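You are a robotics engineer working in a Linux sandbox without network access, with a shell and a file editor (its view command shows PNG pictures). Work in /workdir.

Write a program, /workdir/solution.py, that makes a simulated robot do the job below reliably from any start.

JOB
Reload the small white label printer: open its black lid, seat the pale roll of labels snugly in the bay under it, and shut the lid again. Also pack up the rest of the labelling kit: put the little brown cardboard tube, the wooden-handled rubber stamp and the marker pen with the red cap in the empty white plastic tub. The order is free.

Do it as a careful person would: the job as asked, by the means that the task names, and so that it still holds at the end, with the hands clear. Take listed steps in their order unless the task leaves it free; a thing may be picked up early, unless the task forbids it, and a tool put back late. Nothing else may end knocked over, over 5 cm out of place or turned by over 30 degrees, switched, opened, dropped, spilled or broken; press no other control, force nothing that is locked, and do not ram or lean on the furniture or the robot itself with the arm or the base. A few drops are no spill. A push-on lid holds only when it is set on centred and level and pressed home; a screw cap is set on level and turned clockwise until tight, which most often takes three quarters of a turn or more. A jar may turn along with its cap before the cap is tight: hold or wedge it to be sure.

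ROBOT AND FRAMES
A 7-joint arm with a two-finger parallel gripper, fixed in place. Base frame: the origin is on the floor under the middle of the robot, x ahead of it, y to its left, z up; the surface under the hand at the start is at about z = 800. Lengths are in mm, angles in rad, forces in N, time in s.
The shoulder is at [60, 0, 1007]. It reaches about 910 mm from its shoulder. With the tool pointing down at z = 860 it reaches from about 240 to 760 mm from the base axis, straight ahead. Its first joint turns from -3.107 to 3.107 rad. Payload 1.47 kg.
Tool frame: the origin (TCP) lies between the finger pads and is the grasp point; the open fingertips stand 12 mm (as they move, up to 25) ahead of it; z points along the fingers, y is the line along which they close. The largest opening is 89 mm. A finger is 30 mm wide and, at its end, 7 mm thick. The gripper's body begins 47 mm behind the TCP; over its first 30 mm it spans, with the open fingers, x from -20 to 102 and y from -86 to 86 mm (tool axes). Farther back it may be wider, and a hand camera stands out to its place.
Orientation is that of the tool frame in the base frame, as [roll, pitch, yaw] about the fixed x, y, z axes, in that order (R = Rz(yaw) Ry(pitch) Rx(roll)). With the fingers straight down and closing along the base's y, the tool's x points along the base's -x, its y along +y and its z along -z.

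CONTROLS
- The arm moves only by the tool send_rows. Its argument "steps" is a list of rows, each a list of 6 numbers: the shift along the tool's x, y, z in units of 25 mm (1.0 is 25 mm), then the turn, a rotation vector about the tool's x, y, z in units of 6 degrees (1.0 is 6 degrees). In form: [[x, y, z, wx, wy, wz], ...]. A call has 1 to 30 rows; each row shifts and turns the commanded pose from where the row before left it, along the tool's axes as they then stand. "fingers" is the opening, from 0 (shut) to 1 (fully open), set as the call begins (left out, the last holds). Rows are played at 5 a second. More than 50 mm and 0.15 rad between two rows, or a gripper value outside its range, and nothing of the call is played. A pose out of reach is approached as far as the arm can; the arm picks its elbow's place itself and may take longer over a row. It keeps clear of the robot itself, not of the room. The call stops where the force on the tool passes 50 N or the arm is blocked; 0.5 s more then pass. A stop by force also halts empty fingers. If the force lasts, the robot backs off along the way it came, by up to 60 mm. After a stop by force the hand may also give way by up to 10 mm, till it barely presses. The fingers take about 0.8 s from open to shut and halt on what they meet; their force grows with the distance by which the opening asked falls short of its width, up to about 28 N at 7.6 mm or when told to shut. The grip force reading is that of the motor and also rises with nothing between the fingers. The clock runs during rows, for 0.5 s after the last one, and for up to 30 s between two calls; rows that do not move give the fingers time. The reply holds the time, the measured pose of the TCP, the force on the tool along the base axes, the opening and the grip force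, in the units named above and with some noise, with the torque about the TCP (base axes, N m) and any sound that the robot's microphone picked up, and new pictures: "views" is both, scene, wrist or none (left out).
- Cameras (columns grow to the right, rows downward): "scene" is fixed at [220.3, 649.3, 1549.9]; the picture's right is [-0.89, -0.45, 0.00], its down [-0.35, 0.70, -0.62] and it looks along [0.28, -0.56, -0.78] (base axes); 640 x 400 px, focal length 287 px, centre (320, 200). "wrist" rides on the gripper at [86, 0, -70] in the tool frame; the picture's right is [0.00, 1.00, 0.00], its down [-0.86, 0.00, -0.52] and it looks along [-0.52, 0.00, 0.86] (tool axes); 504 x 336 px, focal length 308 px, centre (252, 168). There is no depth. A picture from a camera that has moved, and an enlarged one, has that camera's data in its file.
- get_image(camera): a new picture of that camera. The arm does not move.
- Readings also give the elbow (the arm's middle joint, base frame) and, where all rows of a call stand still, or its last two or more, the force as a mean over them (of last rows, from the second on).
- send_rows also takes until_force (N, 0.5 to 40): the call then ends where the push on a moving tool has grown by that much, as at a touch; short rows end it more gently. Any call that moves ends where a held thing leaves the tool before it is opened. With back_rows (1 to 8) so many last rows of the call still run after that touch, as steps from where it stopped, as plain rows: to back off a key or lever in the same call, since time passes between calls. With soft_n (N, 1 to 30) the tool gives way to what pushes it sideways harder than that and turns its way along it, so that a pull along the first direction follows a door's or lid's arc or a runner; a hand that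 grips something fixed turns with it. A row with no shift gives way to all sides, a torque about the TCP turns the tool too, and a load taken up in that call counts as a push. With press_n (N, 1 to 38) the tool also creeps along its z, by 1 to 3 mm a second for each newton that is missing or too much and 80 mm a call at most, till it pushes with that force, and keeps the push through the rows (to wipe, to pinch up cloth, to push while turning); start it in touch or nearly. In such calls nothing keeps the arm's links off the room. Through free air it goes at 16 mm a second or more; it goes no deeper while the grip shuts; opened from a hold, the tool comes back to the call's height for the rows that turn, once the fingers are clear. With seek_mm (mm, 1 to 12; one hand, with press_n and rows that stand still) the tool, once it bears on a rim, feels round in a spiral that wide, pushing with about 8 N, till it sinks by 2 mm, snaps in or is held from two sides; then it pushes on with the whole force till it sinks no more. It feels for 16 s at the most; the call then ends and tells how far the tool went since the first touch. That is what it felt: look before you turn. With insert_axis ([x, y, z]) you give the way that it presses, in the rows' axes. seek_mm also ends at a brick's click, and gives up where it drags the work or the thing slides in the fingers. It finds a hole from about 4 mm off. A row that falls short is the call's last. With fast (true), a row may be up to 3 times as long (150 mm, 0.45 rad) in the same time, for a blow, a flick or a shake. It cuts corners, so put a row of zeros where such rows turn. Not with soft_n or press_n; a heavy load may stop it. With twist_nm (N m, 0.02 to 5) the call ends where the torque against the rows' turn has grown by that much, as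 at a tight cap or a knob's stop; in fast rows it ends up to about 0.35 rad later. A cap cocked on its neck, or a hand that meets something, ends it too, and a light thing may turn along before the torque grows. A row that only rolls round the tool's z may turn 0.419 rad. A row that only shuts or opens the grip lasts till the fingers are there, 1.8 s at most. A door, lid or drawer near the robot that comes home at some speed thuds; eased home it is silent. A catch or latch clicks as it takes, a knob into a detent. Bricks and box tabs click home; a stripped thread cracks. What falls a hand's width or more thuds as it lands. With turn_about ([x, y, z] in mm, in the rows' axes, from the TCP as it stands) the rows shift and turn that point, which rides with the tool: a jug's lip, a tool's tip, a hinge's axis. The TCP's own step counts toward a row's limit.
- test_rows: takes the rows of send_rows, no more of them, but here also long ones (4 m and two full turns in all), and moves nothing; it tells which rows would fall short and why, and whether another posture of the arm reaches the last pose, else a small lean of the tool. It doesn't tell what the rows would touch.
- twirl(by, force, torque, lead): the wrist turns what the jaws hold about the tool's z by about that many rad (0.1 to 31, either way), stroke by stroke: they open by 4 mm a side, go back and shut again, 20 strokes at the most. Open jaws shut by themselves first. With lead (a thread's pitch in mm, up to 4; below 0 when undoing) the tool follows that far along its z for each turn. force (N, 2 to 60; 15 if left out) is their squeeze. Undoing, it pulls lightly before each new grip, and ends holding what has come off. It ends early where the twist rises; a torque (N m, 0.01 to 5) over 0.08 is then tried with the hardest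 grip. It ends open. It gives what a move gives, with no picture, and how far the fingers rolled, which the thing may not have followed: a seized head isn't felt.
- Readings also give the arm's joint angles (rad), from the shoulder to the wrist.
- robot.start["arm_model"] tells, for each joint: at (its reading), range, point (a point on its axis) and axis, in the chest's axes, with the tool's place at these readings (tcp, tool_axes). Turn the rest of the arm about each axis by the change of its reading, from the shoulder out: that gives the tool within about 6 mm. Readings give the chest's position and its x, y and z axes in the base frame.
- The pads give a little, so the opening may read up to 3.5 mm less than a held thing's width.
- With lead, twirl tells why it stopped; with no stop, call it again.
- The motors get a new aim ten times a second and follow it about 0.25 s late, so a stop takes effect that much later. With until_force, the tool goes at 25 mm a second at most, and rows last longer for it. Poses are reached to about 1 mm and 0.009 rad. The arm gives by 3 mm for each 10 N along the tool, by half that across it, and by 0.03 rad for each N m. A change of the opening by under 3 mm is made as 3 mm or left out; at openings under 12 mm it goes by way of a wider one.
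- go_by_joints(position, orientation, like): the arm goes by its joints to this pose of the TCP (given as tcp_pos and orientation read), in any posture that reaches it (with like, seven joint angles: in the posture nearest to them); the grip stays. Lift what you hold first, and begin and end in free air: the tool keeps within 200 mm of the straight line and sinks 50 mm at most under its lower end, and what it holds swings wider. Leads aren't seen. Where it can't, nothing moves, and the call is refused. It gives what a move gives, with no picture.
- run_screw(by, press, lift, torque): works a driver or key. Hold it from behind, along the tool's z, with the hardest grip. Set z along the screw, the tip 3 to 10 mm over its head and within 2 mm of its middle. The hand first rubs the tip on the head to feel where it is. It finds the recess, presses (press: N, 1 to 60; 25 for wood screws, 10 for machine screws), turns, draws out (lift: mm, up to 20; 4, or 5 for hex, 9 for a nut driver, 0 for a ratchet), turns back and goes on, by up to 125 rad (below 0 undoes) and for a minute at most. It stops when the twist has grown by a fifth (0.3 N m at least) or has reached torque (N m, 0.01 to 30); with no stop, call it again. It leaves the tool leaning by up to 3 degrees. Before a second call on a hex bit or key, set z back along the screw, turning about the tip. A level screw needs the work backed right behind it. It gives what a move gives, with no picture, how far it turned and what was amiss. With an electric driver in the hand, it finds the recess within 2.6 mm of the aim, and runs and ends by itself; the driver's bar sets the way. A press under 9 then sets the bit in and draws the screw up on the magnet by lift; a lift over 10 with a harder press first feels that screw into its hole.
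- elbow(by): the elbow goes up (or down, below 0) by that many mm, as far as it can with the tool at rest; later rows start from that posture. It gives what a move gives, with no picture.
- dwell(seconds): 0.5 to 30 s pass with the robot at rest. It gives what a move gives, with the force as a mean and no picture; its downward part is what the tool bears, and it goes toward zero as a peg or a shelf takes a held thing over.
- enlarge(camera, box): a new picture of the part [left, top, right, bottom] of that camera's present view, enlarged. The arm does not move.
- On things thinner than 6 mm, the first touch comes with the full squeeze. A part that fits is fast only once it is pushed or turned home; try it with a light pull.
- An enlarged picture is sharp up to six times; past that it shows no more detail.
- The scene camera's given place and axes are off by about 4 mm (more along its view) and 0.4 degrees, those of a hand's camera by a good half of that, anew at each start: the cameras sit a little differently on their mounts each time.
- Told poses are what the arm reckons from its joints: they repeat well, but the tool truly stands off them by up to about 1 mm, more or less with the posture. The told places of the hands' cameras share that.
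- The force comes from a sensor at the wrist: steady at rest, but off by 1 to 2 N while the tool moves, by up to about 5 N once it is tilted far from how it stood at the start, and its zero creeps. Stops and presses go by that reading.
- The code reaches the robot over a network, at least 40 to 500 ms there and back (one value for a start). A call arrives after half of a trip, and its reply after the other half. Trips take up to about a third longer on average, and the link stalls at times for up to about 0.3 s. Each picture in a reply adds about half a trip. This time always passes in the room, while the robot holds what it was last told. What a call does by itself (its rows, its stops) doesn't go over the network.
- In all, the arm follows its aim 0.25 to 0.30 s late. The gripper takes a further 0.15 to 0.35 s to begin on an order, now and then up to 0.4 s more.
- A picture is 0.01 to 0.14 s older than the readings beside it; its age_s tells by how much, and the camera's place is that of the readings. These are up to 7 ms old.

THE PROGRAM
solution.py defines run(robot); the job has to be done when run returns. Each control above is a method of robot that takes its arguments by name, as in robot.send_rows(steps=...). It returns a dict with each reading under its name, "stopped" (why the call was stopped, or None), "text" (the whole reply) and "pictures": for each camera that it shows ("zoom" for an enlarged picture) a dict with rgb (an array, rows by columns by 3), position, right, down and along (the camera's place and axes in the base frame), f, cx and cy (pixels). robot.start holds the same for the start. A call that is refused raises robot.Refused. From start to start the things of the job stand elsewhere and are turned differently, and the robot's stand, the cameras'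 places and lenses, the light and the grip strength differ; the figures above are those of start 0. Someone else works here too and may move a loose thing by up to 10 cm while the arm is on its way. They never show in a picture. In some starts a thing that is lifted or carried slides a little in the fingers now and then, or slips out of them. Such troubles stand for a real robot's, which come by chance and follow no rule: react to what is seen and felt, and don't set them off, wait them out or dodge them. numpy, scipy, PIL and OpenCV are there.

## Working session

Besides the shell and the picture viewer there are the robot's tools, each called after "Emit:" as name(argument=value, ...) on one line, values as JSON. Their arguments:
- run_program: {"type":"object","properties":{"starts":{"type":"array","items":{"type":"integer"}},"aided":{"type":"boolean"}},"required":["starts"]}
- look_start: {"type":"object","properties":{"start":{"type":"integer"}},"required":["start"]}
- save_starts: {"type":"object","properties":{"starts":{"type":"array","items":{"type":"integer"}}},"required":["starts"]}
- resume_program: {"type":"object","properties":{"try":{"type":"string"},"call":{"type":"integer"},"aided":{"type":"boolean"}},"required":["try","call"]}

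Start 0 reads:
time_s: 0.0
tcp_pos: [424.9, 205.7, 1160.1]
orientation: [3.14, 0.0, -3.142]
contact_force: [0.0, 0.0, 0.0]
wrist_torque: [0.0, 0.0, 0.0]
width: 88.8
finger_force: 0.0
joint angles: [0.85, -0.164, -0.295, 1.653, -0.047, 1.644, -2.587]
elbow: [73.0, -9.0, 1304.1]
chest position: [0.1, 0.2, 1006.9]
chest axes: [[1.0, -0.0003, 0.0], [0.0003, 1.0, 0.0], [0.0, 0.0, 1.0]]
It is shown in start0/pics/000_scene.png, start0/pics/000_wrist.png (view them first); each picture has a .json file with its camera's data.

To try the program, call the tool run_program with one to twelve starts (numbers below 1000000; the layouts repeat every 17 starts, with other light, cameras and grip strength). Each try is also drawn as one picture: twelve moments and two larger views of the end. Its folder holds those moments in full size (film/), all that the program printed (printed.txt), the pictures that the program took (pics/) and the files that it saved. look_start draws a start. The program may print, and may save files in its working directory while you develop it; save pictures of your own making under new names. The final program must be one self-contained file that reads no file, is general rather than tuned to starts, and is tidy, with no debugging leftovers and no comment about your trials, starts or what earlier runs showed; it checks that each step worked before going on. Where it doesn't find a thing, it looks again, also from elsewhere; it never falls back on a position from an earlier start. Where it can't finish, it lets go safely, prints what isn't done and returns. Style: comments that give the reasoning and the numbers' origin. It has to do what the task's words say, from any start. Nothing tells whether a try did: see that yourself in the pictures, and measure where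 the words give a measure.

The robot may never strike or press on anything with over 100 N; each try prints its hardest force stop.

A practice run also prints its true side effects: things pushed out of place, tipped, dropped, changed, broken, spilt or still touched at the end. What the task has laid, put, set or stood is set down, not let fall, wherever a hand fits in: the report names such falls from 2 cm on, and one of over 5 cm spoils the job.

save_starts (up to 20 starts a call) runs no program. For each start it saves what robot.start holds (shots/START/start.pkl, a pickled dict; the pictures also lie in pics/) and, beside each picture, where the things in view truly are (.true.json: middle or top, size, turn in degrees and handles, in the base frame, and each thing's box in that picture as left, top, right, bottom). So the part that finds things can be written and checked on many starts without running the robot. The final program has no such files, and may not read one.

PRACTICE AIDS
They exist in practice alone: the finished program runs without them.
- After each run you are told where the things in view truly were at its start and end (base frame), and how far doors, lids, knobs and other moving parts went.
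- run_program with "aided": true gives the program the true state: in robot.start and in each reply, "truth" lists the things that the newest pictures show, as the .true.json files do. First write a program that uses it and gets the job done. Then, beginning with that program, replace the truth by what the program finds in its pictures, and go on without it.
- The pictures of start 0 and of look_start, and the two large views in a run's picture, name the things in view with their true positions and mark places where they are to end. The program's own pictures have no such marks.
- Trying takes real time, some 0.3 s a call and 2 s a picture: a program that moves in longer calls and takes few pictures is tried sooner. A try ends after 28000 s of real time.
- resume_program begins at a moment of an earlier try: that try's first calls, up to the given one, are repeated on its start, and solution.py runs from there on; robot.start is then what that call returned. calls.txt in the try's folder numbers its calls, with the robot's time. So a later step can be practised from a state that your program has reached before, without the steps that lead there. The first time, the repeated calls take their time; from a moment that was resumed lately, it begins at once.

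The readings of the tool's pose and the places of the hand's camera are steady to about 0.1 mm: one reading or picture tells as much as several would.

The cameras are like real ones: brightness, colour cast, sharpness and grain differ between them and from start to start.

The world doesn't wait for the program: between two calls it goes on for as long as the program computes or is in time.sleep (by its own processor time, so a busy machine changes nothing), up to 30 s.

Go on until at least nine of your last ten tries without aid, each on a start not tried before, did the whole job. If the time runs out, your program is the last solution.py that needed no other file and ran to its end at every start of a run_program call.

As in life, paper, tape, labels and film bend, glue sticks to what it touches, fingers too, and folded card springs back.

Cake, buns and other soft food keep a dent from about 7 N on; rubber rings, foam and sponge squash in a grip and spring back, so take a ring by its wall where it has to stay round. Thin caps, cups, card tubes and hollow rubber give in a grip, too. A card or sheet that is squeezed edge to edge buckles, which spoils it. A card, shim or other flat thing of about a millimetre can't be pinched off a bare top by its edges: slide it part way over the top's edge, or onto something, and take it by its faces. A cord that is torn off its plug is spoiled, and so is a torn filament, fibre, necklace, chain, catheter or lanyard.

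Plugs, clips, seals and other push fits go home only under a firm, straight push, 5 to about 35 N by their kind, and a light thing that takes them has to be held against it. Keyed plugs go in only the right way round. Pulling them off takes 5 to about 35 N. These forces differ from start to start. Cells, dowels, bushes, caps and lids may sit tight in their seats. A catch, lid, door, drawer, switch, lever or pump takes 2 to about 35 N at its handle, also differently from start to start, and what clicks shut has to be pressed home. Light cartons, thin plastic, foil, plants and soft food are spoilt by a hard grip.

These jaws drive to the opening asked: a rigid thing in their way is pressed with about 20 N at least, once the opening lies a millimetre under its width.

View /workdir/start0/pics/000_scene.png

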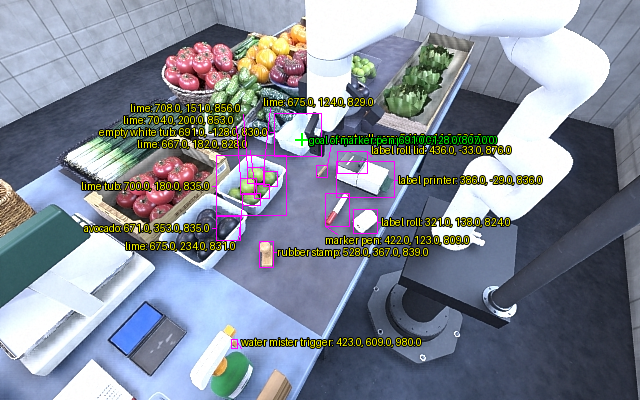

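View /workdir/start0/pics/000_wrist.png

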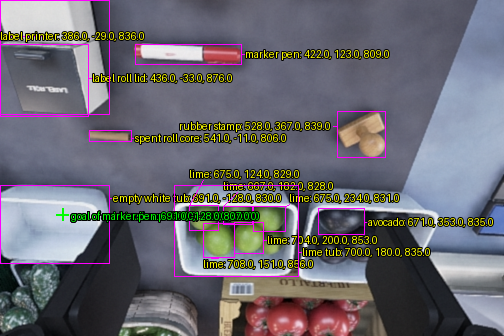

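```bash
cd /workdir; ls -laR . | head -50; cat start0/pics/*.json; nproc; free -g; python3 -c "import numpy, scipy, cv2, PIL, sys; print(sys.version, numpy.__version__, scipy.__version__, cv2.__version__, PIL.__version__)"; pip list 2>/dev/null
```

```text
.:
total 16
drwxr-xr-x  4 agent agent 4096 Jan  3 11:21 .
drwxr-xr-x 22 root  root  4096 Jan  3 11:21 ..
drwxr-xr-x  2 agent agent 4096 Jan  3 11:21 pics
drwxr-xr-x  3 agent agent 4096 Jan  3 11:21 start0

./pics:
total 8
drwxr-xr-x 2 agent agent 4096 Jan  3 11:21 .
drwxr-xr-x 4 agent agent 4096 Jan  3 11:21 ..

./start0:
total 12
drwxr-xr-x 3 agent agent 4096 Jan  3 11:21 .
drwxr-xr-x 4 agent agent 4096 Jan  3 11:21 ..
drwxr-xr-x 2 agent agent 4096 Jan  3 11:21 pics

./start0/pics:
total 696
drwxr-xr-x 2 agent agent   4096 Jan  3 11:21 .
drwxr-xr-x 3 agent agent   4096 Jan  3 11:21 ..
-rw-r--r-- 1 agent agent    196 Jan  1  1970 000_scene.json
-rw-r--r-- 1 agent agent 453356 Jan  1  1970 000_scene.png
-rw-r--r-- 1 agent agent    192 Jan  1  1970 000_wrist.json
-rw-r--r-- 1 agent agent 237654 Jan  1  1970 000_wrist.png
{"position": [220.3, 649.3, 1549.9], "right": [-0.8948, -0.4465, 0.0], "down": [-0.3486, 0.6986, -0.6249], "along": [0.279, -0.5591, -0.7807], "f": 287.0, "cx": 320.0, "cy": 200.0, "age_s": 0.029}{"position": [339.0, 205.7, 1230.7], "right": [0.0004, 1.0, 0.0013], "down": [0.8558, -0.001, 0.5174], "along": [0.5174, 0.0009, -0.8558], "f": 308.3, "cx": 252.0, "cy": 168.0, "age_s": 0.039}2
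               total        used        free      shared  buff/cache   available
Mem:               3           0           3           0           0           3
Swap:              0           0           0
3.13.15 (main, Aug  5 2026, 12:25:43) [GCC 15.3.0] 2.3.5 1.16.1 4.12.0 12.3.0
```

Emit:
save_starts(starts=[0,1,2,3,4,5,6,7,8,9,10,11,12,13,14,15,16])

```text
shots/0: start.pkl, pics/000_scene.true.json, pics/000_wrist.true.json
shots/1: start.pkl, pics/000_scene.true.json, pics/000_wrist.true.json
shots/2: start.pkl, pics/000_scene.true.json, pics/000_wrist.true.json
shots/3: start.pkl, pics/000_scene.true.json, pics/000_wrist.true.json
shots/4: start.pkl, pics/000_scene.true.json, pics/000_wrist.true.json
shots/5: start.pkl, pics/000_scene.true.json, pics/000_wrist.true.json
shots/6: start.pkl, pics/000_scene.true.json, pics/000_wrist.true.json
shots/7: start.pkl, pics/000_scene.true.json, pics/000_wrist.true.json
shots/8: start.pkl, pics/000_scene.true.json, pics/000_wrist.true.json
shots/9: start.pkl, pics/000_scene.true.json, pics/000_wrist.true.json
shots/10: start.pkl, pics/000_scene.true.json, pics/000_wrist.true.json
shots/11: start.pkl, pics/000_scene.true.json, pics/000_wrist.true.json
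shots/12: start.pkl, pics/000_scene.true.json, pics/000_wrist.true.json
shots/13: start.pkl, pics/000_scene.true.json, pics/000_wrist.true.json
shots/14: start.pkl, pics/000_scene.true.json, pics/000_wrist.true.json
shots/15: start.pkl, pics/000_scene.true.json, pics/000_wrist.true.json
shots/16: start.pkl, pics/000_scene.true.json, pics/000_wrist.true.json
```

Emit:
look_start(start=1)

```text
time_s: 0.0
tcp_pos: [383.3, -79.7, 1148.4]
orientation: [-3.142, 0.0, -3.142]
contact_force: [0.0, 0.0, 0.0]
wrist_torque: [0.0, 0.0, 0.0]
width: 88.7
finger_force: 0.0
joint angles: [1.475, -1.082, -0.744, 1.861, -0.756, 2.082, -2.505]
elbow: [72.0, -242.9, 1178.9]
chest position: [-0.2, -0.1, 1006.8]
chest axes: [[1.0, -0.0003, 0.0], [0.0003, 1.0, 0.0], [0.0, 0.0, 1.0]]
pictures: runs/002_start1/pics/000_scene.png, runs/002_start1/pics/000_wrist.png
```

```bash
cd /workdir; cat shots/0/pics/000_scene.true.json; echo; cat shots/0/pics/000_wrist.true.json; echo; ls -R shots/0; python3 -c "
import pickle
d=pickle.load(open('shots/0/start.pkl','rb'))
for k,v in d.items():
    if k=='pictures':
        for c,p in v.items(): print(c,{a:(b.shape if a=='rgb' else b) for a,b in p.items()})
    else: print(k,repr(v))
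"
```

```text
{"time_s": 0.0, "things": [{"name": "label roll lid", "centre": [436.0, -33.0, 876.0], "handles": [[408.0, -31.0, 887.0]], "moves": "turns", "axis": [0.07, 1.0, 0.0], "pivot": [478.0, -36.0, 875.0], "now": -0.0, "shut_open": [0.0, 105.0], "box": [337, 151, 367, 173]}, {"name": "label roll", "centre": [321.0, 138.0, 824.0], "size": [57.0, 48.0, 48.0], "yaw": -111.0, "tilt": 0, "foot_top_z": [800.0, 848.0], "box": [353, 209, 377, 233]}, {"name": "spent roll core", "centre": [541.0, -11.0, 806.0], "size": [57.0, 12.0, 12.0], "yaw": 85.0, "tilt": 0, "foot_top_z": [800.0, 812.0], "box": [316, 165, 327, 177]}, {"name": "empty white tub", "centre": [691.0, -128.0, 830.0], "size": [177.0, 129.0, 60.0], "yaw": 86.0, "tilt": 0, "foot_top_z": [800.0, 860.0], "box": [274, 113, 321, 156]}, {"name": "rubber stamp", "centre": [528.0, 367.0, 839.0], "size": [62.0, 32.0, 78.0], "yaw": 121.0, "tilt": 0, "foot_top_z": [800.0, 878.0], "handles": [[528.0, 367.0, 861.0]], "box": [259, 241, 273, 267]}, {"name": "marker pen", "centre": [422.0, 123.0, 809.0], "size": [135.0, 20.0, 18.0], "yaw": 88.0, "tilt": 0, "foot_top_z": [800.0, 818.0], "box": [325, 193, 349, 226]}, {"name": "label printer", "centre": [386.0, -29.0, 836.0], "size": [78.0, 184.0, 72.0], "yaw": -94.0, "tilt": 0, "foot_top_z": [800.0, 872.0], "box": [336, 161, 394, 197]}, {"name": "lime", "centre": [667.0, 182.0, 828.0], "size": [49.0, 46.0, 52.0], "yaw": -146.0, "tilt": 41, "foot_top_z": [791.0, 865.0], "box": [254, 184, 269, 198]}, {"name": "lime", "centre": [675.0, 234.0, 831.0], "size": [55.0, 52.0, 57.0], "yaw": 97.0, "tilt": 83, "foot_top_z": [791.0, 870.0], "box": [242, 193, 260, 205]}, {"name": "lime", "centre": [704.0, 200.0, 853.0], "size": [51.0, 48.0, 53.0], "yaw": -53.0, "tilt": 66, "foot_top_z": [810.0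, 896.0], "box": [240, 178, 256, 194]}, {"name": "lime", "centre": [708.0, 151.0, 856.0], "size": [54.0, 52.0, 57.0], "yaw": -173.0, "tilt": 37, "foot_top_z": [813.0, 899.0], "box": [247, 167, 264, 183]}, {"name": "lime", "centre": [675.0, 124.0, 829.0], "size": [50.0, 48.0, 54.0], "yaw": 169.0, "tilt": 34, "foot_top_z": [790.0, 869.0], "box": [263, 171, 277, 186]}, {"name": "avocado", "centre": [671.0, 353.0, 835.0], "size": [64.0, 61.0, 74.0], "yaw": -11.0, "tilt": 91, "foot_top_z": [798.0, 872.0], "box": [216, 216, 240, 240]}, {"name": "lime tub", "centre": [700.0, 180.0, 835.0], "size": [183.0, 153.0, 70.0], "yaw": 89.0, "tilt": 0, "foot_top_z": [800.0, 870.0], "box": [216, 155, 286, 215]}, {"name": "water mister trigger", "centre": [423.0, 609.0, 980.0], "handles": [[423.0, 602.0, 975.0]], "moves": "turns", "axis": [1.0, -0.07, 0.0], "pivot": [423.0, 613.0, 1003.0], "now": -0.0, "shut_open": [0.0, 20.0], "box": [231, 339, 237, 348]}]}
{"time_s": 0.0, "things": [{"name": "label roll lid", "centre": [436.0, -33.0, 876.0], "handles": [[408.0, -31.0, 887.0]], "moves": "turns", "axis": [0.07, 1.0, 0.0], "pivot": [478.0, -36.0, 875.0], "now": -0.0, "shut_open": [0.0, 105.0], "box": [0, 44, 88, 116]}, {"name": "label roll", "centre": [321.0, 138.0, 824.0], "size": [57.0, 48.0, 48.0], "yaw": -111.0, "tilt": 0, "foot_top_z": [800.0, 848.0]}, {"name": "spent roll core", "centre": [541.0, -11.0, 806.0], "size": [57.0, 12.0, 12.0], "yaw": 85.0, "tilt": 0, "foot_top_z": [800.0, 812.0], "box": [89, 130, 131, 141]}, {"name": "empty white tub", "centre": [691.0, -128.0, 830.0], "size": [177.0, 129.0, 60.0], "yaw": 86.0, "tilt": 0, "foot_top_z": [800.0, 860.0], "box": [0, 185, 109, 263]}, {"name": "rubber stamp", "centre": [528.0, 367.0, 839.0], "size": [62.0, 32.0, 78.0], "yaw": 121.0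, "tilt": 0, "foot_top_z": [800.0, 878.0], "handles": [[528.0, 367.0, 861.0]], "box": [337, 111, 385, 157]}, {"name": "marker pen", "centre": [422.0, 123.0, 809.0], "size": [135.0, 20.0, 18.0], "yaw": 88.0, "tilt": 0, "foot_top_z": [800.0, 818.0], "box": [135, 44, 241, 64]}, {"name": "label printer", "centre": [386.0, -29.0, 836.0], "size": [78.0, 184.0, 72.0], "yaw": -94.0, "tilt": 0, "foot_top_z": [800.0, 872.0], "box": [0, 0, 109, 114]}, {"name": "lime", "centre": [667.0, 182.0, 828.0], "size": [49.0, 46.0, 52.0], "yaw": -146.0, "tilt": 41, "foot_top_z": [791.0, 865.0], "box": [223, 206, 252, 224]}, {"name": "lime", "centre": [675.0, 234.0, 831.0], "size": [55.0, 52.0, 57.0], "yaw": 97.0, "tilt": 83, "foot_top_z": [791.0, 870.0], "box": [253, 206, 285, 231]}, {"name": "lime", "centre": [704.0, 200.0, 853.0], "size": [51.0, 48.0, 53.0], "yaw": -53.0, "tilt": 66, "foot_top_z": [810.0, 896.0], "box": [234, 222, 263, 253]}, {"name": "lime", "centre": [708.0, 151.0, 856.0], "size": [54.0, 52.0, 57.0], "yaw": -173.0, "tilt": 37, "foot_top_z": [813.0, 899.0], "box": [203, 223, 234, 257]}, {"name": "lime", "centre": [675.0, 124.0, 829.0], "size": [50.0, 48.0, 54.0], "yaw": 169.0, "tilt": 34, "foot_top_z": [790.0, 869.0], "box": [189, 205, 218, 230]}, {"name": "avocado", "centre": [671.0, 353.0, 835.0], "size": [64.0, 61.0, 74.0], "yaw": -11.0, "tilt": 91, "foot_top_z": [798.0, 872.0], "box": [318, 208, 364, 234]}, {"name": "lime tub", "centre": [700.0, 180.0, 835.0], "size": [183.0, 153.0, 70.0], "yaw": 89.0, "tilt": 0, "foot_top_z": [800.0, 870.0], "box": [174, 185, 298, 276]}, {"name": "water mister trigger", "centre": [423.0, 609.0, 980.0], "handles": [[423.0, 602.0, 975.0]], "moves": "turns", "axis": [1.0, -0.07, 0.0], "pivot": [423.0, 613.0, 1003.0], "now": -0.0, "shut_open":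 [0.0, 20.0]}]}
shots/0:
pics
start.pkl

shots/0/pics:
000_scene.json
000_scene.png
000_scene.true.json
000_wrist.json
000_wrist.png
000_wrist.true.json
stopped None
text 'time_s: 0.0\ntcp_pos: [424.9, 205.7, 1160.1]\norientation: [3.14, 0.0, -3.142]\ncontact_force: [0.0, 0.0, 0.0]\nwrist_torque: [0.0, 0.0, 0.0]\nwidth: 88.8\nfinger_force: 0.0\njoint angles: [0.85, -0.164, -0.295, 1.653, -0.047, 1.644, -2.587]\nelbow: [73.0, -9.0, 1304.1]\nchest position: [0.1, 0.2, 1006.9]\nchest axes: [[1.0, -0.0003, 0.0], [0.0003, 1.0, 0.0], [0.0, 0.0, 1.0]]'
time_s 0.0
tcp_pos [424.9, 205.7, 1160.1]
orientation [3.14, 0.0, -3.142]
contact_force [0.0, 0.0, 0.0]
wrist_torque [0.0, 0.0, 0.0]
width 88.8
finger_force 0.0
joint angles [0.85, -0.164, -0.295, 1.653, -0.047, 1.644, -2.587]
elbow [73.0, -9.0, 1304.1]
chest position [0.1, 0.2, 1006.9]
chest axes [[1.0, -0.0003, 0.0], [0.0003, 1.0, 0.0], [0.0, 0.0, 1.0]]
scene {'position': array([ 220.3,  649.3, 1549.9]), 'right': array([-0.8948, -0.4465,  0.    ]), 'down': array([-0.3486,  0.6986, -0.6249]), 'along': array([ 0.279 , -0.5591, -0.7807]), 'f': 287.0, 'cx': 320.0, 'cy': 200.0, 'age_s': 0.029, 'rgb': (400, 640, 3)}
wrist {'position': array([ 339. ,  205.7, 1230.7]), 'right': array([4.0e-04, 1.0e+00, 1.3e-03]), 'down': array([ 0.8558, -0.001 ,  0.5174]), 'along': array([ 0.5174,  0.0009, -0.8558]), 'f': 308.3, 'cx': 252.0, 'cy': 168.0, 'age_s': 0.039, 'rgb': (336, 504, 3)}
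arm_model {'at': [0.8498, -0.16336, -0.29479, 1.65265, -0.04643, 1.64393, -2.58571], 'range': [[-3.05433, 3.05433], [-2.02458, 2.05949], [-3.05433, 3.05433], [-0.05236, 3.15905], [-3.05433, 3.05433], [-1.65806, 3.10669], [-3.05433, 3.05433]], 'point': [[60.0, 0.0, 0.0], [60.0, 0.0, 0.0], [28.6, -35.8, 289.1], [72.7, -8.6, 297.3], [360.0, 165.3, 399.9], [360.0, 165.3, 399.9], [424.7, 205.5, 303.0]], 'axis': [[0.0, 0.0, 1.0], [-0.7512, 0.6601, 0.0], [-0.1073, -0.1221, 0.9867], [-0.5295, 0.847, 0.0472], [0.8474, 0.5257, 0.0743], [-0.5272, 0.8497, 0.001], [0.0006, 0.0015, -1.0]], 'slides': [False, False, False, False, False, False, False], 'tcp': [424.8, 205.7, 153.2], 'tool_axes': [[-1.0, 0.0006, -0.0006], [0.0006, 1.0, 0.0015], [0.0006, 0.0015, -1.0]]}
```

View /workdir/runs/002_start1/pics/000_scene.png

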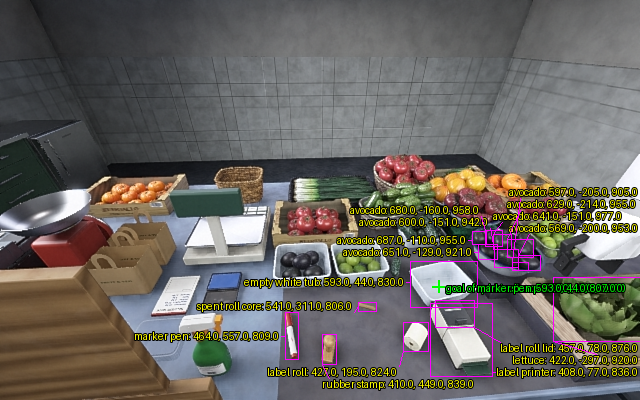

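View /workdir/runs/002_start1/pics/000_wrist.png

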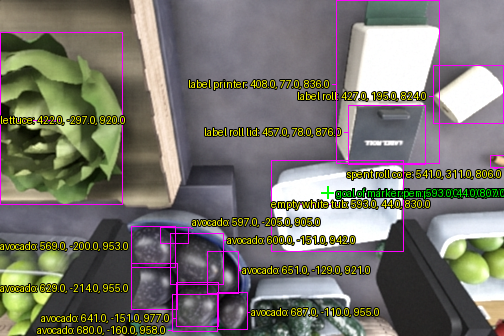

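```bash
cd /workdir; mkdir -p tmp; cat > tmp/sheet.py <<'E'
import pickle, json, numpy as np, cv2
names=['label printer','label roll lid','label roll','spent roll core','empty white tub','rubber stamp','marker pen']
S=[];W=[]
for s in range(17):
    d=pickle.load(open(f'shots/{s}/start.pkl','rb'))
    t={}
    for c in ('scene','wrist'):
        for th in json.load(open(f'shots/{s}/pics/000_{c}.true.json'))['things']:
            t.setdefault(th['name'],th)
    p=d['pictures']
    print(s,'tcp',d['tcp_pos'],d['orientation'],'scene',p['scene']['position'],p['scene']['along'],p['scene']['f'],p['scene']['rgb'].shape,'wf',p['wrist']['f'],p['wrist']['rgb'].shape, d['joint angles'])
    for n in names:
        if n in t:
            th=t[n]; print('   ',n,{k:v for k,v in th.items() if k not in('name','box','moves','now')})
    print('    others',sorted(set(t)-set(names)))
    for L,c in ((S,'scene'),(W,'wrist')):
        im=p[c]['rgb'][:,:,::-1].copy(); cv2.putText(im,str(s),(5,25),0,0.9,(0,255,255),2); L.append(im)
def sheet(L,n,name):
    L=L+[L[0]*0]*((-len(L))%n)
    cv2.imwrite(name,np.vstack([np.hstack(L[i:i+n]) for i in range(0,len(L),n)]))
sheet(S[:9],3,'tmp/s0.png');sheet(S[9:],3,'tmp/s1.png');sheet(W[:9],3,'tmp/w0.png');sheet(W[9:],3,'tmp/w1.png')
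E
python3 tmp/sheet.py
```

```text
0 tcp [424.9, 205.7, 1160.1] [3.14, 0.0, -3.142] scene [ 220.3  649.3 1549.9] [ 0.279  -0.5591 -0.7807] 287.0 (400, 640, 3) wf 308.3 (336, 504, 3) [0.85, -0.164, -0.295, 1.653, -0.047, 1.644, -2.587]
    label printer {'centre': [386.0, -29.0, 836.0], 'size': [78.0, 184.0, 72.0], 'yaw': -94.0, 'tilt': 0, 'foot_top_z': [800.0, 872.0]}
    label roll lid {'centre': [436.0, -33.0, 876.0], 'handles': [[408.0, -31.0, 887.0]], 'axis': [0.07, 1.0, 0.0], 'pivot': [478.0, -36.0, 875.0], 'shut_open': [0.0, 105.0]}
    label roll {'centre': [321.0, 138.0, 824.0], 'size': [57.0, 48.0, 48.0], 'yaw': -111.0, 'tilt': 0, 'foot_top_z': [800.0, 848.0]}
    spent roll core {'centre': [541.0, -11.0, 806.0], 'size': [57.0, 12.0, 12.0], 'yaw': 85.0, 'tilt': 0, 'foot_top_z': [800.0, 812.0]}
    empty white tub {'centre': [691.0, -128.0, 830.0], 'size': [177.0, 129.0, 60.0], 'yaw': 86.0, 'tilt': 0, 'foot_top_z': [800.0, 860.0]}
    rubber stamp {'centre': [528.0, 367.0, 839.0], 'size': [62.0, 32.0, 78.0], 'yaw': 121.0, 'tilt': 0, 'foot_top_z': [800.0, 878.0], 'handles': [[528.0, 367.0, 861.0]]}
    marker pen {'centre': [422.0, 123.0, 809.0], 'size': [135.0, 20.0, 18.0], 'yaw': 88.0, 'tilt': 0, 'foot_top_z': [800.0, 818.0]}
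    others ['avocado', 'lime', 'lime tub', 'water mister trigger']
1 tcp [383.3, -79.7, 1148.4] [-3.142, 0.0, -3.142] scene [  51.1  499.9 1550.1] [ 0.8358 -0.0527 -0.5466] 247.8 (400, 640, 3) wf 308.3 (336, 504, 3) [1.475, -1.082, -0.744, 1.861, -0.756, 2.082, -2.505]
    label printer {'centre': [408.0, 77.0, 836.0], 'size': [78.0, 184.0, 72.0], 'yaw': -89.0, 'tilt': 0, 'foot_top_z': [800.0, 872.0]}
    label roll lid {'centre': [457.0, 78.0, 876.0], 'handles': [[430.0, 77.0, 887.0]], 'axis': [-0.01, 1.0, 0.0], 'pivot': [500.0, 78.0, 875.0], 'shut_open': [0.0, 105.0]}
    label roll {'centre': [427.0, 195.0, 824.0], 'size': [57.0, 48.0, 48.0], 'yaw': 135.0, 'tilt': 0, 'foot_top_z': [800.0, 848.0]}
    spent roll core {'centre': [541.0, 311.0, 806.0], 'size': [57.0, 12.0, 12.0], 'yaw': -110.0, 'tilt': 0, 'foot_top_z': [800.0, 812.0]}
    empty white tub {'centre': [593.0, 44.0, 830.0], 'size': [177.0, 129.0, 60.0], 'yaw': 101.0, 'tilt': 0, 'foot_top_z': [800.0, 860.0]}
    rubber stamp {'centre': [410.0, 449.0, 839.0], 'size': [62.0, 32.0, 78.0], 'yaw': 165.0, 'tilt': 0, 'foot_top_z': [800.0, 878.0], 'handles': [[410.0, 449.0, 861.0]]}
    marker pen {'centre': [464.0, 557.0, 809.0], 'size': [135.0, 20.0, 18.0], 'yaw': 11.0, 'tilt': 0, 'foot_top_z': [800.0, 818.0]}
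    others ['avocado', 'lettuce']
2 tcp [359.3, 234.3, 1177.7] [-3.14, 0.002, -3.14] scene [ 399.8  649.3 1549.8] [-0.1552 -0.5181 -0.8411] 274.2 (400, 640, 3) wf 308.3 (336, 504, 3) [0.833, -0.267, -0.131, 1.705, -0.037, 1.7, -2.443]
    label printer {'centre': [426.0, -20.0, 836.0], 'size': [78.0, 184.0, 72.0], 'yaw': -97.0, 'tilt': 0, 'foot_top_z': [800.0, 872.0]}
    label roll lid {'centre': [475.0, -25.0, 876.0], 'handles': [[447.0, -22.0, 887.0]], 'axis': [0.11, 0.99, 0.0], 'pivot': [517.0, -30.0, 875.0], 'shut_open': [0.0, 105.0]}
    label roll {'centre': [591.0, 136.0, 824.0], 'size': [57.0, 48.0, 48.0], 'yaw': -57.0, 'tilt': 0, 'foot_top_z': [800.0, 848.0]}
    spent roll core {'centre': [768.0, 27.0, 806.0], 'size': [57.0, 12.0, 12.0], 'yaw': 24.0, 'tilt': 0, 'foot_top_z': [800.0, 812.0]}
    empty white tub {'centre': [725.0, -133.0, 830.0], 'size': [177.0, 129.0, 60.0], 'yaw': 83.0, 'tilt': 0, 'foot_top_z': [800.0, 860.0]}
    rubber stamp {'centre': [496.0, 180.0, 839.0], 'size': [62.0, 32.0, 78.0], 'yaw': -5.0, 'tilt': 0, 'foot_top_z': [800.0, 878.0], 'handles': [[496.0, 180.0, 861.0]]}
    marker pen {'centre': [519.0, 249.0, 809.0], 'size': [135.0, 20.0, 18.0], 'yaw': -1.0, 'tilt': 0, 'foot_top_z': [800.0, 818.0]}
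    others []
3 tcp [373.9, -106.8, 1101.5] [-3.141, 0.0, 3.14] scene [ 220.1  499.2 1549.8] [ 0.0882 -0.5858 -0.8057] 311.5 (400, 640, 3) wf 308.3 (336, 504, 3) [-1.602, -0.855, 0.764, 2.072, 0.559, 1.733, 2.203]
    label printer {'centre': [422.0, -7.0, 836.0], 'size': [78.0, 184.0, 72.0], 'yaw': -96.0, 'tilt': 0, 'foot_top_z': [800.0, 872.0]}
    label roll lid {'centre': [471.0, -12.0, 876.0], 'handles': [[443.0, -9.0, 887.0]], 'axis': [0.11, 0.99, 0.0], 'pivot': [513.0, -17.0, 875.0], 'shut_open': [0.0, 105.0]}
    label roll {'centre': [591.0, 214.0, 824.0], 'size': [57.0, 48.0, 48.0], 'yaw': 123.0, 'tilt': 0, 'foot_top_z': [800.0, 848.0]}
    spent roll core {'centre': [483.0, 122.0, 806.0], 'size': [57.0, 12.0, 12.0], 'yaw': -85.0, 'tilt': 0, 'foot_top_z': [800.0, 812.0]}
    empty white tub {'centre': [634.0, -68.0, 830.0], 'size': [177.0, 129.0, 60.0], 'yaw': -16.0, 'tilt': 0, 'foot_top_z': [800.0, 860.0]}
    rubber stamp {'centre': [389.0, 329.0, 839.0], 'size': [62.0, 32.0, 78.0], 'yaw': -112.0, 'tilt': 0, 'foot_top_z': [800.0, 878.0], 'handles': [[389.0, 329.0, 861.0]]}
    marker pen {'centre': [580.0, 337.0, 809.0], 'size': [135.0, 20.0, 18.0], 'yaw': 17.0, 'tilt': 0, 'foot_top_z': [800.0, 818.0]}
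    others ['avocado', 'lettuce']
4 tcp [346.1, 273.5, 1116.5] [-3.14, 0.0, 3.14] scene [ 219.8  649.4 1549.7] [-0.1204 -0.5117 -0.8507] 282.8 (400, 640, 3) wf 308.3 (336, 504, 3) [0.756, -0.265, 0.007, 1.887, 0.002, 1.52, -2.377]
    label printer {'centre': [476.0, 95.0, 836.0], 'size': [78.0, 184.0, 72.0], 'yaw': -89.0, 'tilt': 0, 'foot_top_z': [800.0, 872.0]}
    label roll lid {'centre': [525.0, 95.0, 876.0], 'handles': [[497.0, 95.0, 887.0]], 'axis': [-0.02, 1.0, 0.0], 'pivot': [568.0, 96.0, 875.0], 'shut_open': [0.0, 105.0]}
    label roll {'centre': [485.0, 183.0, 824.0], 'size': [57.0, 48.0, 48.0], 'yaw': 170.0, 'tilt': 0, 'foot_top_z': [800.0, 848.0]}
    spent roll core {'centre': [622.0, 171.0, 806.0], 'size': [57.0, 12.0, 12.0], 'yaw': 38.0, 'tilt': 0, 'foot_top_z': [800.0, 812.0]}
    empty white tub {'centre': [787.0, 21.0, 830.0], 'size': [177.0, 129.0, 60.0], 'yaw': 91.0, 'tilt': 0, 'foot_top_z': [800.0, 860.0]}
    rubber stamp {'centre': [400.0, 191.0, 839.0], 'size': [62.0, 32.0, 78.0], 'yaw': -178.0, 'tilt': 0, 'foot_top_z': [800.0, 878.0], 'handles': [[400.0, 191.0, 861.0]]}
    marker pen {'centre': [434.0, 347.0, 809.0], 'size': [135.0, 20.0, 18.0], 'yaw': 22.0, 'tilt': 0, 'foot_top_z': [800.0, 818.0]}
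    others []
5 tcp [168.8, 425.5, 1166.3] [-3.14, 0.0, 3.14] scene [ 399.5  649.4 1389.9] [-0.4137 -0.4645 -0.783 ] 236.6 (400, 640, 3) wf 308.3 (336, 504, 3) [1.3, -0.075, 0.019, 1.55, 0.002, 1.669, -1.82]
    label roll lid {'centre': [518.0, 114.0, 876.0], 'handles': [[490.0, 111.0, 887.0]], 'axis': [-0.1, 1.0, 0.0], 'pivot': [560.0, 118.0, 875.0], 'shut_open': [0.0, 105.0]}
    label roll {'centre': [480.0, 288.0, 824.0], 'size': [57.0, 48.0, 48.0], 'yaw': 101.0, 'tilt': 0, 'foot_top_z': [800.0, 848.0]}
    spent roll core {'centre': [607.0, 205.0, 806.0], 'size': [57.0, 12.0, 12.0], 'yaw': 53.0, 'tilt': 0, 'foot_top_z': [800.0, 812.0]}
    empty white tub {'centre': [681.0, 86.0, 830.0], 'size': [177.0, 129.0, 60.0], 'yaw': 1.0, 'tilt': 0, 'foot_top_z': [800.0, 860.0]}
    rubber stamp {'centre': [437.0, 476.0, 839.0], 'size': [62.0, 32.0, 78.0], 'yaw': -33.0, 'tilt': 0, 'foot_top_z': [800.0, 878.0], 'handles': [[437.0, 476.0, 861.0]]}
    marker pen {'centre': [354.0, 539.0, 809.0], 'size': [135.0, 20.0, 18.0], 'yaw': -66.0, 'tilt': 0, 'foot_top_z': [800.0, 818.0]}
    others ['label roll bay', 'water mister trigger']
6 tcp [388.7, -43.9, 1156.1] [-3.141, 0.002, 3.14] scene [ 220.8  649.5 1390. ] [ 0.6883 -0.4083 -0.5996] 214.5 (400, 640, 3) wf 308.3 (336, 504, 3) [-1.422, -0.768, 0.73, 1.885, 0.503, 1.843, 2.44]
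    label printer {'centre': [410.0, 119.0, 836.0], 'size': [78.0, 184.0, 72.0], 'yaw': -83.0, 'tilt': 0, 'foot_top_z': [800.0, 872.0]}
    label roll lid {'centre': [458.0, 125.0, 876.0], 'handles': [[431.0, 121.0, 887.0]], 'axis': [-0.12, 0.99, 0.0], 'pivot': [501.0, 130.0, 875.0], 'shut_open': [0.0, 105.0]}
    label roll {'centre': [330.0, 291.0, 824.0], 'size': [57.0, 48.0, 48.0], 'yaw': -62.0, 'tilt': 0, 'foot_top_z': [800.0, 848.0]}
    spent roll core {'centre': [519.0, 289.0, 806.0], 'size': [57.0, 12.0, 12.0], 'yaw': -108.0, 'tilt': 0, 'foot_top_z': [800.0, 812.0]}
    empty white tub {'centre': [727.0, 78.0, 830.0], 'size': [177.0, 129.0, 60.0], 'yaw': 97.0, 'tilt': 0, 'foot_top_z': [800.0, 860.0]}
    rubber stamp {'centre': [271.0, 420.0, 839.0], 'size': [62.0, 32.0, 78.0], 'yaw': 163.0, 'tilt': 0, 'foot_top_z': [800.0, 878.0], 'handles': [[271.0, 420.0, 861.0]]}
    marker pen {'centre': [488.0, 364.0, 809.0], 'size': [135.0, 20.0, 18.0], 'yaw': 16.0, 'tilt': 0, 'foot_top_z': [800.0, 818.0]}
    others ['avocado', 'label roll bay', 'lettuce']
7 tcp [204.6, 366.1, 1117.5] [-3.14, 0.0, -3.14] scene [ 399.7  649.5 1549.8] [-0.2396 -0.4756 -0.8464] 254.0 (400, 640, 3) wf 308.3 (336, 504, 3) [1.187, -0.271, 0.007, 1.89, 0.002, 1.525, -1.95]
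    label roll lid {'centre': [526.0, 75.0, 876.0], 'handles': [[499.0, 74.0, 887.0]], 'axis': [-0.06, 1.0, 0.0], 'pivot': [569.0, 78.0, 875.0], 'shut_open': [0.0, 105.0]}
    label roll {'centre': [521.0, 269.0, 824.0], 'size': [57.0, 48.0, 48.0], 'yaw': -162.0, 'tilt': 0, 'foot_top_z': [800.0, 848.0]}
    spent roll core {'centre': [627.0, 370.0, 806.0], 'size': [57.0, 12.0, 12.0], 'yaw': -127.0, 'tilt': 0, 'foot_top_z': [800.0, 812.0]}
    empty white tub {'centre': [700.0, 83.0, 830.0], 'size': [177.0, 129.0, 60.0], 'yaw': -90.0, 'tilt': 0, 'foot_top_z': [800.0, 860.0]}
    rubber stamp {'centre': [516.0, 541.0, 839.0], 'size': [62.0, 32.0, 78.0], 'yaw': -146.0, 'tilt': 0, 'foot_top_z': [800.0, 878.0], 'handles': [[516.0, 541.0, 861.0]]}
    marker pen {'centre': [408.0, 364.0, 809.0], 'size': [135.0, 20.0, 18.0], 'yaw': 164.0, 'tilt': 0, 'foot_top_z': [800.0, 818.0]}
    others []
8 tcp [400.0, 233.0, 1167.9] [-3.142, 0.0, -3.141] scene [ 220.7  649.7 1549.8] [ 0.513  -0.1959 -0.8357] 249.6 (400, 640, 3) wf 308.3 (336, 504, 3) [0.73, -0.169, -0.112, 1.642, -0.019, 1.667, -2.524]
    label printer {'centre': [399.0, 97.0, 836.0], 'size': [78.0, 184.0, 72.0], 'yaw': -84.0, 'tilt': 0, 'foot_top_z': [800.0, 872.0]}
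    label roll lid {'centre': [448.0, 102.0, 876.0], 'handles': [[420.0, 99.0, 887.0]], 'axis': [-0.1, 0.99, 0.0], 'pivot': [491.0, 106.0, 875.0], 'shut_open': [0.0, 105.0]}
    label roll {'centre': [392.0, 434.0, 824.0], 'size': [57.0, 48.0, 48.0], 'yaw': -85.0, 'tilt': 0, 'foot_top_z': [800.0, 848.0]}
    spent roll core {'centre': [458.0, 182.0, 806.0], 'size': [57.0, 12.0, 12.0], 'yaw': 16.0, 'tilt': 0, 'foot_top_z': [800.0, 812.0]}
    empty white tub {'centre': [635.0, 128.0, 830.0], 'size': [177.0, 129.0, 60.0], 'yaw': -105.0, 'tilt': 0, 'foot_top_z': [800.0, 860.0]}
    rubber stamp {'centre': [280.0, 195.0, 839.0], 'size': [62.0, 32.0, 78.0], 'yaw': -104.0, 'tilt': 0, 'foot_top_z': [800.0, 878.0], 'handles': [[280.0, 195.0, 861.0]]}
    marker pen {'centre': [413.0, 364.0, 809.0], 'size': [135.0, 20.0, 18.0], 'yaw': 171.0, 'tilt': 0, 'foot_top_z': [800.0, 818.0]}
    others ['dark cucumber', 'lime']
9 tcp [320.6, 427.2, 1136.3] [-3.141, 0.0, -3.141] scene [ 400.  -499.  1550.1] [-0.0101  0.8036 -0.5951] 258.2 (400, 640, 3) wf 308.3 (336, 504, 3) [1.021, 0.113, 0.003, 1.417, 0.0, 1.611, -2.117]
    label roll lid {'centre': [484.0, 56.0, 876.0], 'handles': [[456.0, 56.0, 887.0]], 'axis': [-0.01, 1.0, 0.0], 'pivot': [526.0, 57.0, 875.0], 'shut_open': [0.0, 105.0]}
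    label roll {'centre': [362.0, 240.0, 824.0], 'size': [57.0, 48.0, 48.0], 'yaw': -88.0, 'tilt': 0, 'foot_top_z': [800.0, 848.0]}
    spent roll core {'centre': [505.0, -44.0, 806.0], 'size': [57.0, 12.0, 12.0], 'yaw': -98.0, 'tilt': 0, 'foot_top_z': [800.0, 812.0]}
    empty white tub {'centre': [638.0, 25.0, 830.0], 'size': [177.0, 129.0, 60.0], 'yaw': 6.0, 'tilt': 0, 'foot_top_z': [800.0, 860.0]}
    rubber stamp {'centre': [472.0, 447.0, 839.0], 'size': [62.0, 32.0, 78.0], 'yaw': 72.0, 'tilt': 0, 'foot_top_z': [800.0, 878.0], 'handles': [[472.0, 447.0, 861.0]]}
    marker pen {'centre': [504.0, 194.0, 809.0], 'size': [135.0, 20.0, 18.0], 'yaw': 85.0, 'tilt': 0, 'foot_top_z': [800.0, 818.0]}
    others ['label roll bay', 'water mister']
10 tcp [295.8, 356.0, 1172.7] [3.142, 0.0, -3.142] scene [ 220.6 -499.2 1550.1] [ 0.525   0.6573 -0.5407] 316.9 (400, 640, 3) wf 308.3 (336, 504, 3) [0.962, -0.113, 0.023, 1.571, 0.003, 1.682, -2.159]
    label roll lid {'centre': [501.0, 76.0, 876.0], 'handles': [[474.0, 75.0, 887.0]], 'axis': [0.0, 1.0, 0.0], 'pivot': [544.0, 76.0, 875.0], 'shut_open': [0.0, 105.0]}
    label roll {'centre': [359.0, 310.0, 824.0], 'size': [57.0, 48.0, 48.0], 'yaw': 25.0, 'tilt': 0, 'foot_top_z': [800.0, 848.0]}
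    spent roll core {'centre': [522.0, -10.0, 806.0], 'size': [57.0, 12.0, 12.0], 'yaw': -18.0, 'tilt': 0, 'foot_top_z': [800.0, 812.0]}
    empty white tub {'centre': [762.0, -2.0, 830.0], 'size': [177.0, 129.0, 60.0], 'yaw': 90.0, 'tilt': 0, 'foot_top_z': [800.0, 860.0]}
    rubber stamp {'centre': [541.0, 244.0, 839.0], 'size': [62.0, 32.0, 78.0], 'yaw': -137.0, 'tilt': 0, 'foot_top_z': [800.0, 878.0], 'handles': [[541.0, 244.0, 861.0]]}
    marker pen {'centre': [499.0, 413.0, 809.0], 'size': [135.0, 20.0, 18.0], 'yaw': 55.0, 'tilt': 0, 'foot_top_z': [800.0, 818.0]}
    others ['water mister trigger']
11 tcp [189.8, 339.2, 1121.4] [-3.141, 0.0, -3.14] scene [ 399.7  499.7 1549.6] [-0.2787 -0.2264 -0.9333] 290.4 (400, 640, 3) wf 308.3 (336, 504, 3) [1.203, -0.37, 0.002, 1.965, 0.002, 1.546, -1.937]
    label roll lid {'centre': [506.0, 82.0, 876.0], 'handles': [[479.0, 82.0, 887.0]], 'axis': [-0.02, 1.0, 0.0], 'pivot': [549.0, 83.0, 875.0], 'shut_open': [0.0, 105.0]}
    label roll {'centre': [497.0, 173.0, 824.0], 'size': [57.0, 48.0, 48.0], 'yaw': -14.0, 'tilt': 0, 'foot_top_z': [800.0, 848.0]}
    spent roll core {'centre': [527.0, 285.0, 806.0], 'size': [57.0, 12.0, 12.0], 'yaw': 102.0, 'tilt': 0, 'foot_top_z': [800.0, 812.0]}
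    empty white tub {'centre': [673.0, 63.0, 830.0], 'size': [177.0, 129.0, 60.0], 'yaw': -117.0, 'tilt': 0, 'foot_top_z': [800.0, 860.0]}
    rubber stamp {'centre': [367.0, 479.0, 839.0], 'size': [62.0, 32.0, 78.0], 'yaw': 120.0, 'tilt': 0, 'foot_top_z': [800.0, 878.0], 'handles': [[367.0, 479.0, 861.0]]}
    marker pen {'centre': [496.0, 546.0, 809.0], 'size': [135.0, 20.0, 18.0], 'yaw': 89.0, 'tilt': 0, 'foot_top_z': [800.0, 818.0]}
    others []
12 tcp [301.9, 107.6, 1164.7] [-3.141, 0.0, 3.142] scene [ 400.6  649.3 1549.9] [ 0.502  -0.5366 -0.6783] 283.3 (400, 640, 3) wf 308.3 (336, 504, 3) [1.079, -0.719, -0.358, 2.019, -0.239, 1.803, -2.393]
    label printer {'centre': [446.0, 7.0, 836.0], 'size': [78.0, 184.0, 72.0], 'yaw': -94.0, 'tilt': 0, 'foot_top_z': [800.0, 872.0]}
    label roll lid {'centre': [495.0, 3.0, 876.0], 'handles': [[467.0, 5.0, 887.0]], 'axis': [0.07, 1.0, 0.0], 'pivot': [538.0, 0.0, 875.0], 'shut_open': [0.0, 105.0]}
    label roll {'centre': [441.0, 108.0, 824.0], 'size': [57.0, 48.0, 48.0], 'yaw': 132.0, 'tilt': 0, 'foot_top_z': [800.0, 848.0]}
    spent roll core {'centre': [625.0, 322.0, 806.0], 'size': [57.0, 12.0, 12.0], 'yaw': 100.0, 'tilt': 0, 'foot_top_z': [800.0, 812.0]}
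    empty white tub {'centre': [652.0, -10.0, 830.0], 'size': [177.0, 129.0, 60.0], 'yaw': 116.0, 'tilt': 0, 'foot_top_z': [800.0, 860.0]}
    rubber stamp {'centre': [347.0, 248.0, 839.0], 'size': [62.0, 32.0, 78.0], 'yaw': 69.0, 'tilt': 0, 'foot_top_z': [800.0, 878.0], 'handles': [[347.0, 248.0, 861.0]]}
    marker pen {'centre': [560.0, 425.0, 809.0], 'size': [135.0, 20.0, 18.0], 'yaw': 64.0, 'tilt': 0, 'foot_top_z': [800.0, 818.0]}
    others []
13 tcp [310.7, -175.2, 1161.1] [-3.14, 0.002, 3.138] scene [  51.   499.6 1550.2] [ 0.8213 -0.3163 -0.4748] 250.3 (400, 640, 3) wf 308.3 (336, 504, 3) [-0.677, -0.524, 0.044, 1.965, 0.021, 1.696, 2.508]
    label printer {'centre': [449.0, 6.0, 836.0], 'size': [78.0, 184.0, 72.0], 'yaw': -88.0, 'tilt': 0, 'foot_top_z': [800.0, 872.0]}
    label roll lid {'centre': [499.0, 7.0, 876.0], 'handles': [[471.0, 6.0, 887.0]], 'axis': [-0.03, 1.0, 0.0], 'pivot': [541.0, 9.0, 875.0], 'shut_open': [0.0, 105.0]}
    label roll {'centre': [493.0, 248.0, 824.0], 'size': [57.0, 48.0, 48.0], 'yaw': 97.0, 'tilt': 0, 'foot_top_z': [800.0, 848.0]}
    spent roll core {'centre': [663.0, 75.0, 806.0], 'size': [57.0, 12.0, 12.0], 'yaw': -57.0, 'tilt': 0, 'foot_top_z': [800.0, 812.0]}
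    empty white tub {'centre': [762.0, -63.0, 830.0], 'size': [177.0, 129.0, 60.0], 'yaw': 92.0, 'tilt': 0, 'foot_top_z': [800.0, 860.0]}
    rubber stamp {'centre': [451.0, 319.0, 839.0], 'size': [62.0, 32.0, 78.0], 'yaw': 165.0, 'tilt': 0, 'foot_top_z': [800.0, 878.0], 'handles': [[451.0, 319.0, 861.0]]}
    marker pen {'centre': [401.0, 152.0, 809.0], 'size': [135.0, 20.0, 18.0], 'yaw': -5.0, 'tilt': 0, 'foot_top_z': [800.0, 818.0]}
    others ['avocado', 'lettuce']
14 tcp [165.7, 328.1, 1183.6] [-3.141, 0.003, 3.14] scene [ 399.8  649.1 1389.9] [-0.0975 -0.7155 -0.6918] 285.4 (400, 640, 3) wf 308.3 (336, 504, 3) [1.248, -0.372, 0.009, 1.782, 0.0, 1.73, -1.883]
    label roll lid {'centre': [467.0, 63.0, 876.0], 'handles': [[439.0, 65.0, 887.0]], 'axis': [0.05, 1.0, 0.0], 'pivot': [510.0, 61.0, 875.0], 'shut_open': [0.0, 105.0]}
    label roll {'centre': [461.0, 190.0, 824.0], 'size': [57.0, 48.0, 48.0], 'yaw': -27.0, 'tilt': 0, 'foot_top_z': [800.0, 848.0]}
    spent roll core {'centre': [362.0, 339.0, 806.0], 'size': [57.0, 12.0, 12.0], 'yaw': 17.0, 'tilt': 0, 'foot_top_z': [800.0, 812.0]}
    empty white tub {'centre': [645.0, -22.0, 830.0], 'size': [177.0, 129.0, 60.0], 'yaw': 177.0, 'tilt': 0, 'foot_top_z': [800.0, 860.0]}
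    rubber stamp {'centre': [381.0, 435.0, 839.0], 'size': [62.0, 32.0, 78.0], 'yaw': -37.0, 'tilt': 0, 'foot_top_z': [800.0, 878.0], 'handles': [[381.0, 435.0, 861.0]]}
    marker pen {'centre': [334.0, 257.0, 809.0], 'size': [135.0, 20.0, 18.0], 'yaw': -137.0, 'tilt': 0, 'foot_top_z': [800.0, 818.0]}
    others []
15 tcp [243.6, 364.0, 1089.7] [3.142, 0.0, 3.14] scene [ 399.6  499.8 1549.7] [-0.3478 -0.1391 -0.9272] 248.6 (400, 640, 3) wf 308.3 (336, 504, 3) [1.096, -0.237, 0.007, 1.939, 0.002, 1.44, -2.039]
    label printer {'centre': [416.0, 44.0, 836.0], 'size': [78.0, 184.0, 72.0], 'yaw': -87.0, 'tilt': 0, 'foot_top_z': [800.0, 872.0]}
    label roll lid {'centre': [465.0, 46.0, 876.0], 'handles': [[437.0, 45.0, 887.0]], 'axis': [-0.05, 1.0, 0.0], 'pivot': [508.0, 49.0, 875.0], 'shut_open': [0.0, 105.0]}
    label roll {'centre': [396.0, 248.0, 824.0], 'size': [57.0, 48.0, 48.0], 'yaw': 175.0, 'tilt': 0, 'foot_top_z': [800.0, 848.0]}
    spent roll core {'centre': [489.0, 126.0, 806.0], 'size': [57.0, 12.0, 12.0], 'yaw': -17.0, 'tilt': 0, 'foot_top_z': [800.0, 812.0]}
    empty white tub {'centre': [659.0, 29.0, 830.0], 'size': [177.0, 129.0, 60.0], 'yaw': 115.0, 'tilt': 0, 'foot_top_z': [800.0, 860.0]}
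    rubber stamp {'centre': [334.0, 454.0, 839.0], 'size': [62.0, 32.0, 78.0], 'yaw': 69.0, 'tilt': 0, 'foot_top_z': [800.0, 878.0], 'handles': [[334.0, 454.0, 861.0]]}
    marker pen {'centre': [487.0, 434.0, 809.0], 'size': [135.0, 20.0, 18.0], 'yaw': 167.0, 'tilt': 0, 'foot_top_z': [800.0, 818.0]}
    others ['water mister']
16 tcp [429.7, 64.3, 1104.1] [3.142, 0.0, 3.141] scene [ 220.4  649.5 1549.8] [ 0.3508 -0.4093 -0.8423] 257.4 (400, 640, 3) wf 308.3 (336, 504, 3) [1.129, -0.494, -0.716, 1.977, -0.318, 1.553, -2.66]
    label printer {'centre': [486.0, -3.0, 836.0], 'size': [78.0, 184.0, 72.0], 'yaw': -96.0, 'tilt': 0, 'foot_top_z': [800.0, 872.0]}
    label roll lid {'centre': [535.0, -8.0, 876.0], 'handles': [[507.0, -5.0, 887.0]], 'axis': [0.11, 0.99, 0.0], 'pivot': [578.0, -13.0, 875.0], 'shut_open': [0.0, 105.0]}
    label roll {'centre': [487.0, 215.0, 824.0], 'size': [57.0, 48.0, 48.0], 'yaw': 101.0, 'tilt': 0, 'foot_top_z': [800.0, 848.0]}
    spent roll core {'centre': [588.0, 248.0, 806.0], 'size': [57.0, 12.0, 12.0], 'yaw': 81.0, 'tilt': 0, 'foot_top_z': [800.0, 812.0]}
    empty white tub {'centre': [710.0, -57.0, 830.0], 'size': [177.0, 129.0, 60.0], 'yaw': -70.0, 'tilt': 0, 'foot_top_z': [800.0, 860.0]}
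    rubber stamp {'centre': [451.0, 87.0, 839.0], 'size': [62.0, 32.0, 78.0], 'yaw': 140.0, 'tilt': 0, 'foot_top_z': [800.0, 878.0], 'handles': [[451.0, 87.0, 861.0]]}
    marker pen {'centre': [466.0, 417.0, 809.0], 'size': [135.0, 20.0, 18.0], 'yaw': -33.0, 'tilt': 0, 'foot_top_z': [800.0, 818.0]}
    others ['avocado', 'dark cucumber']
```

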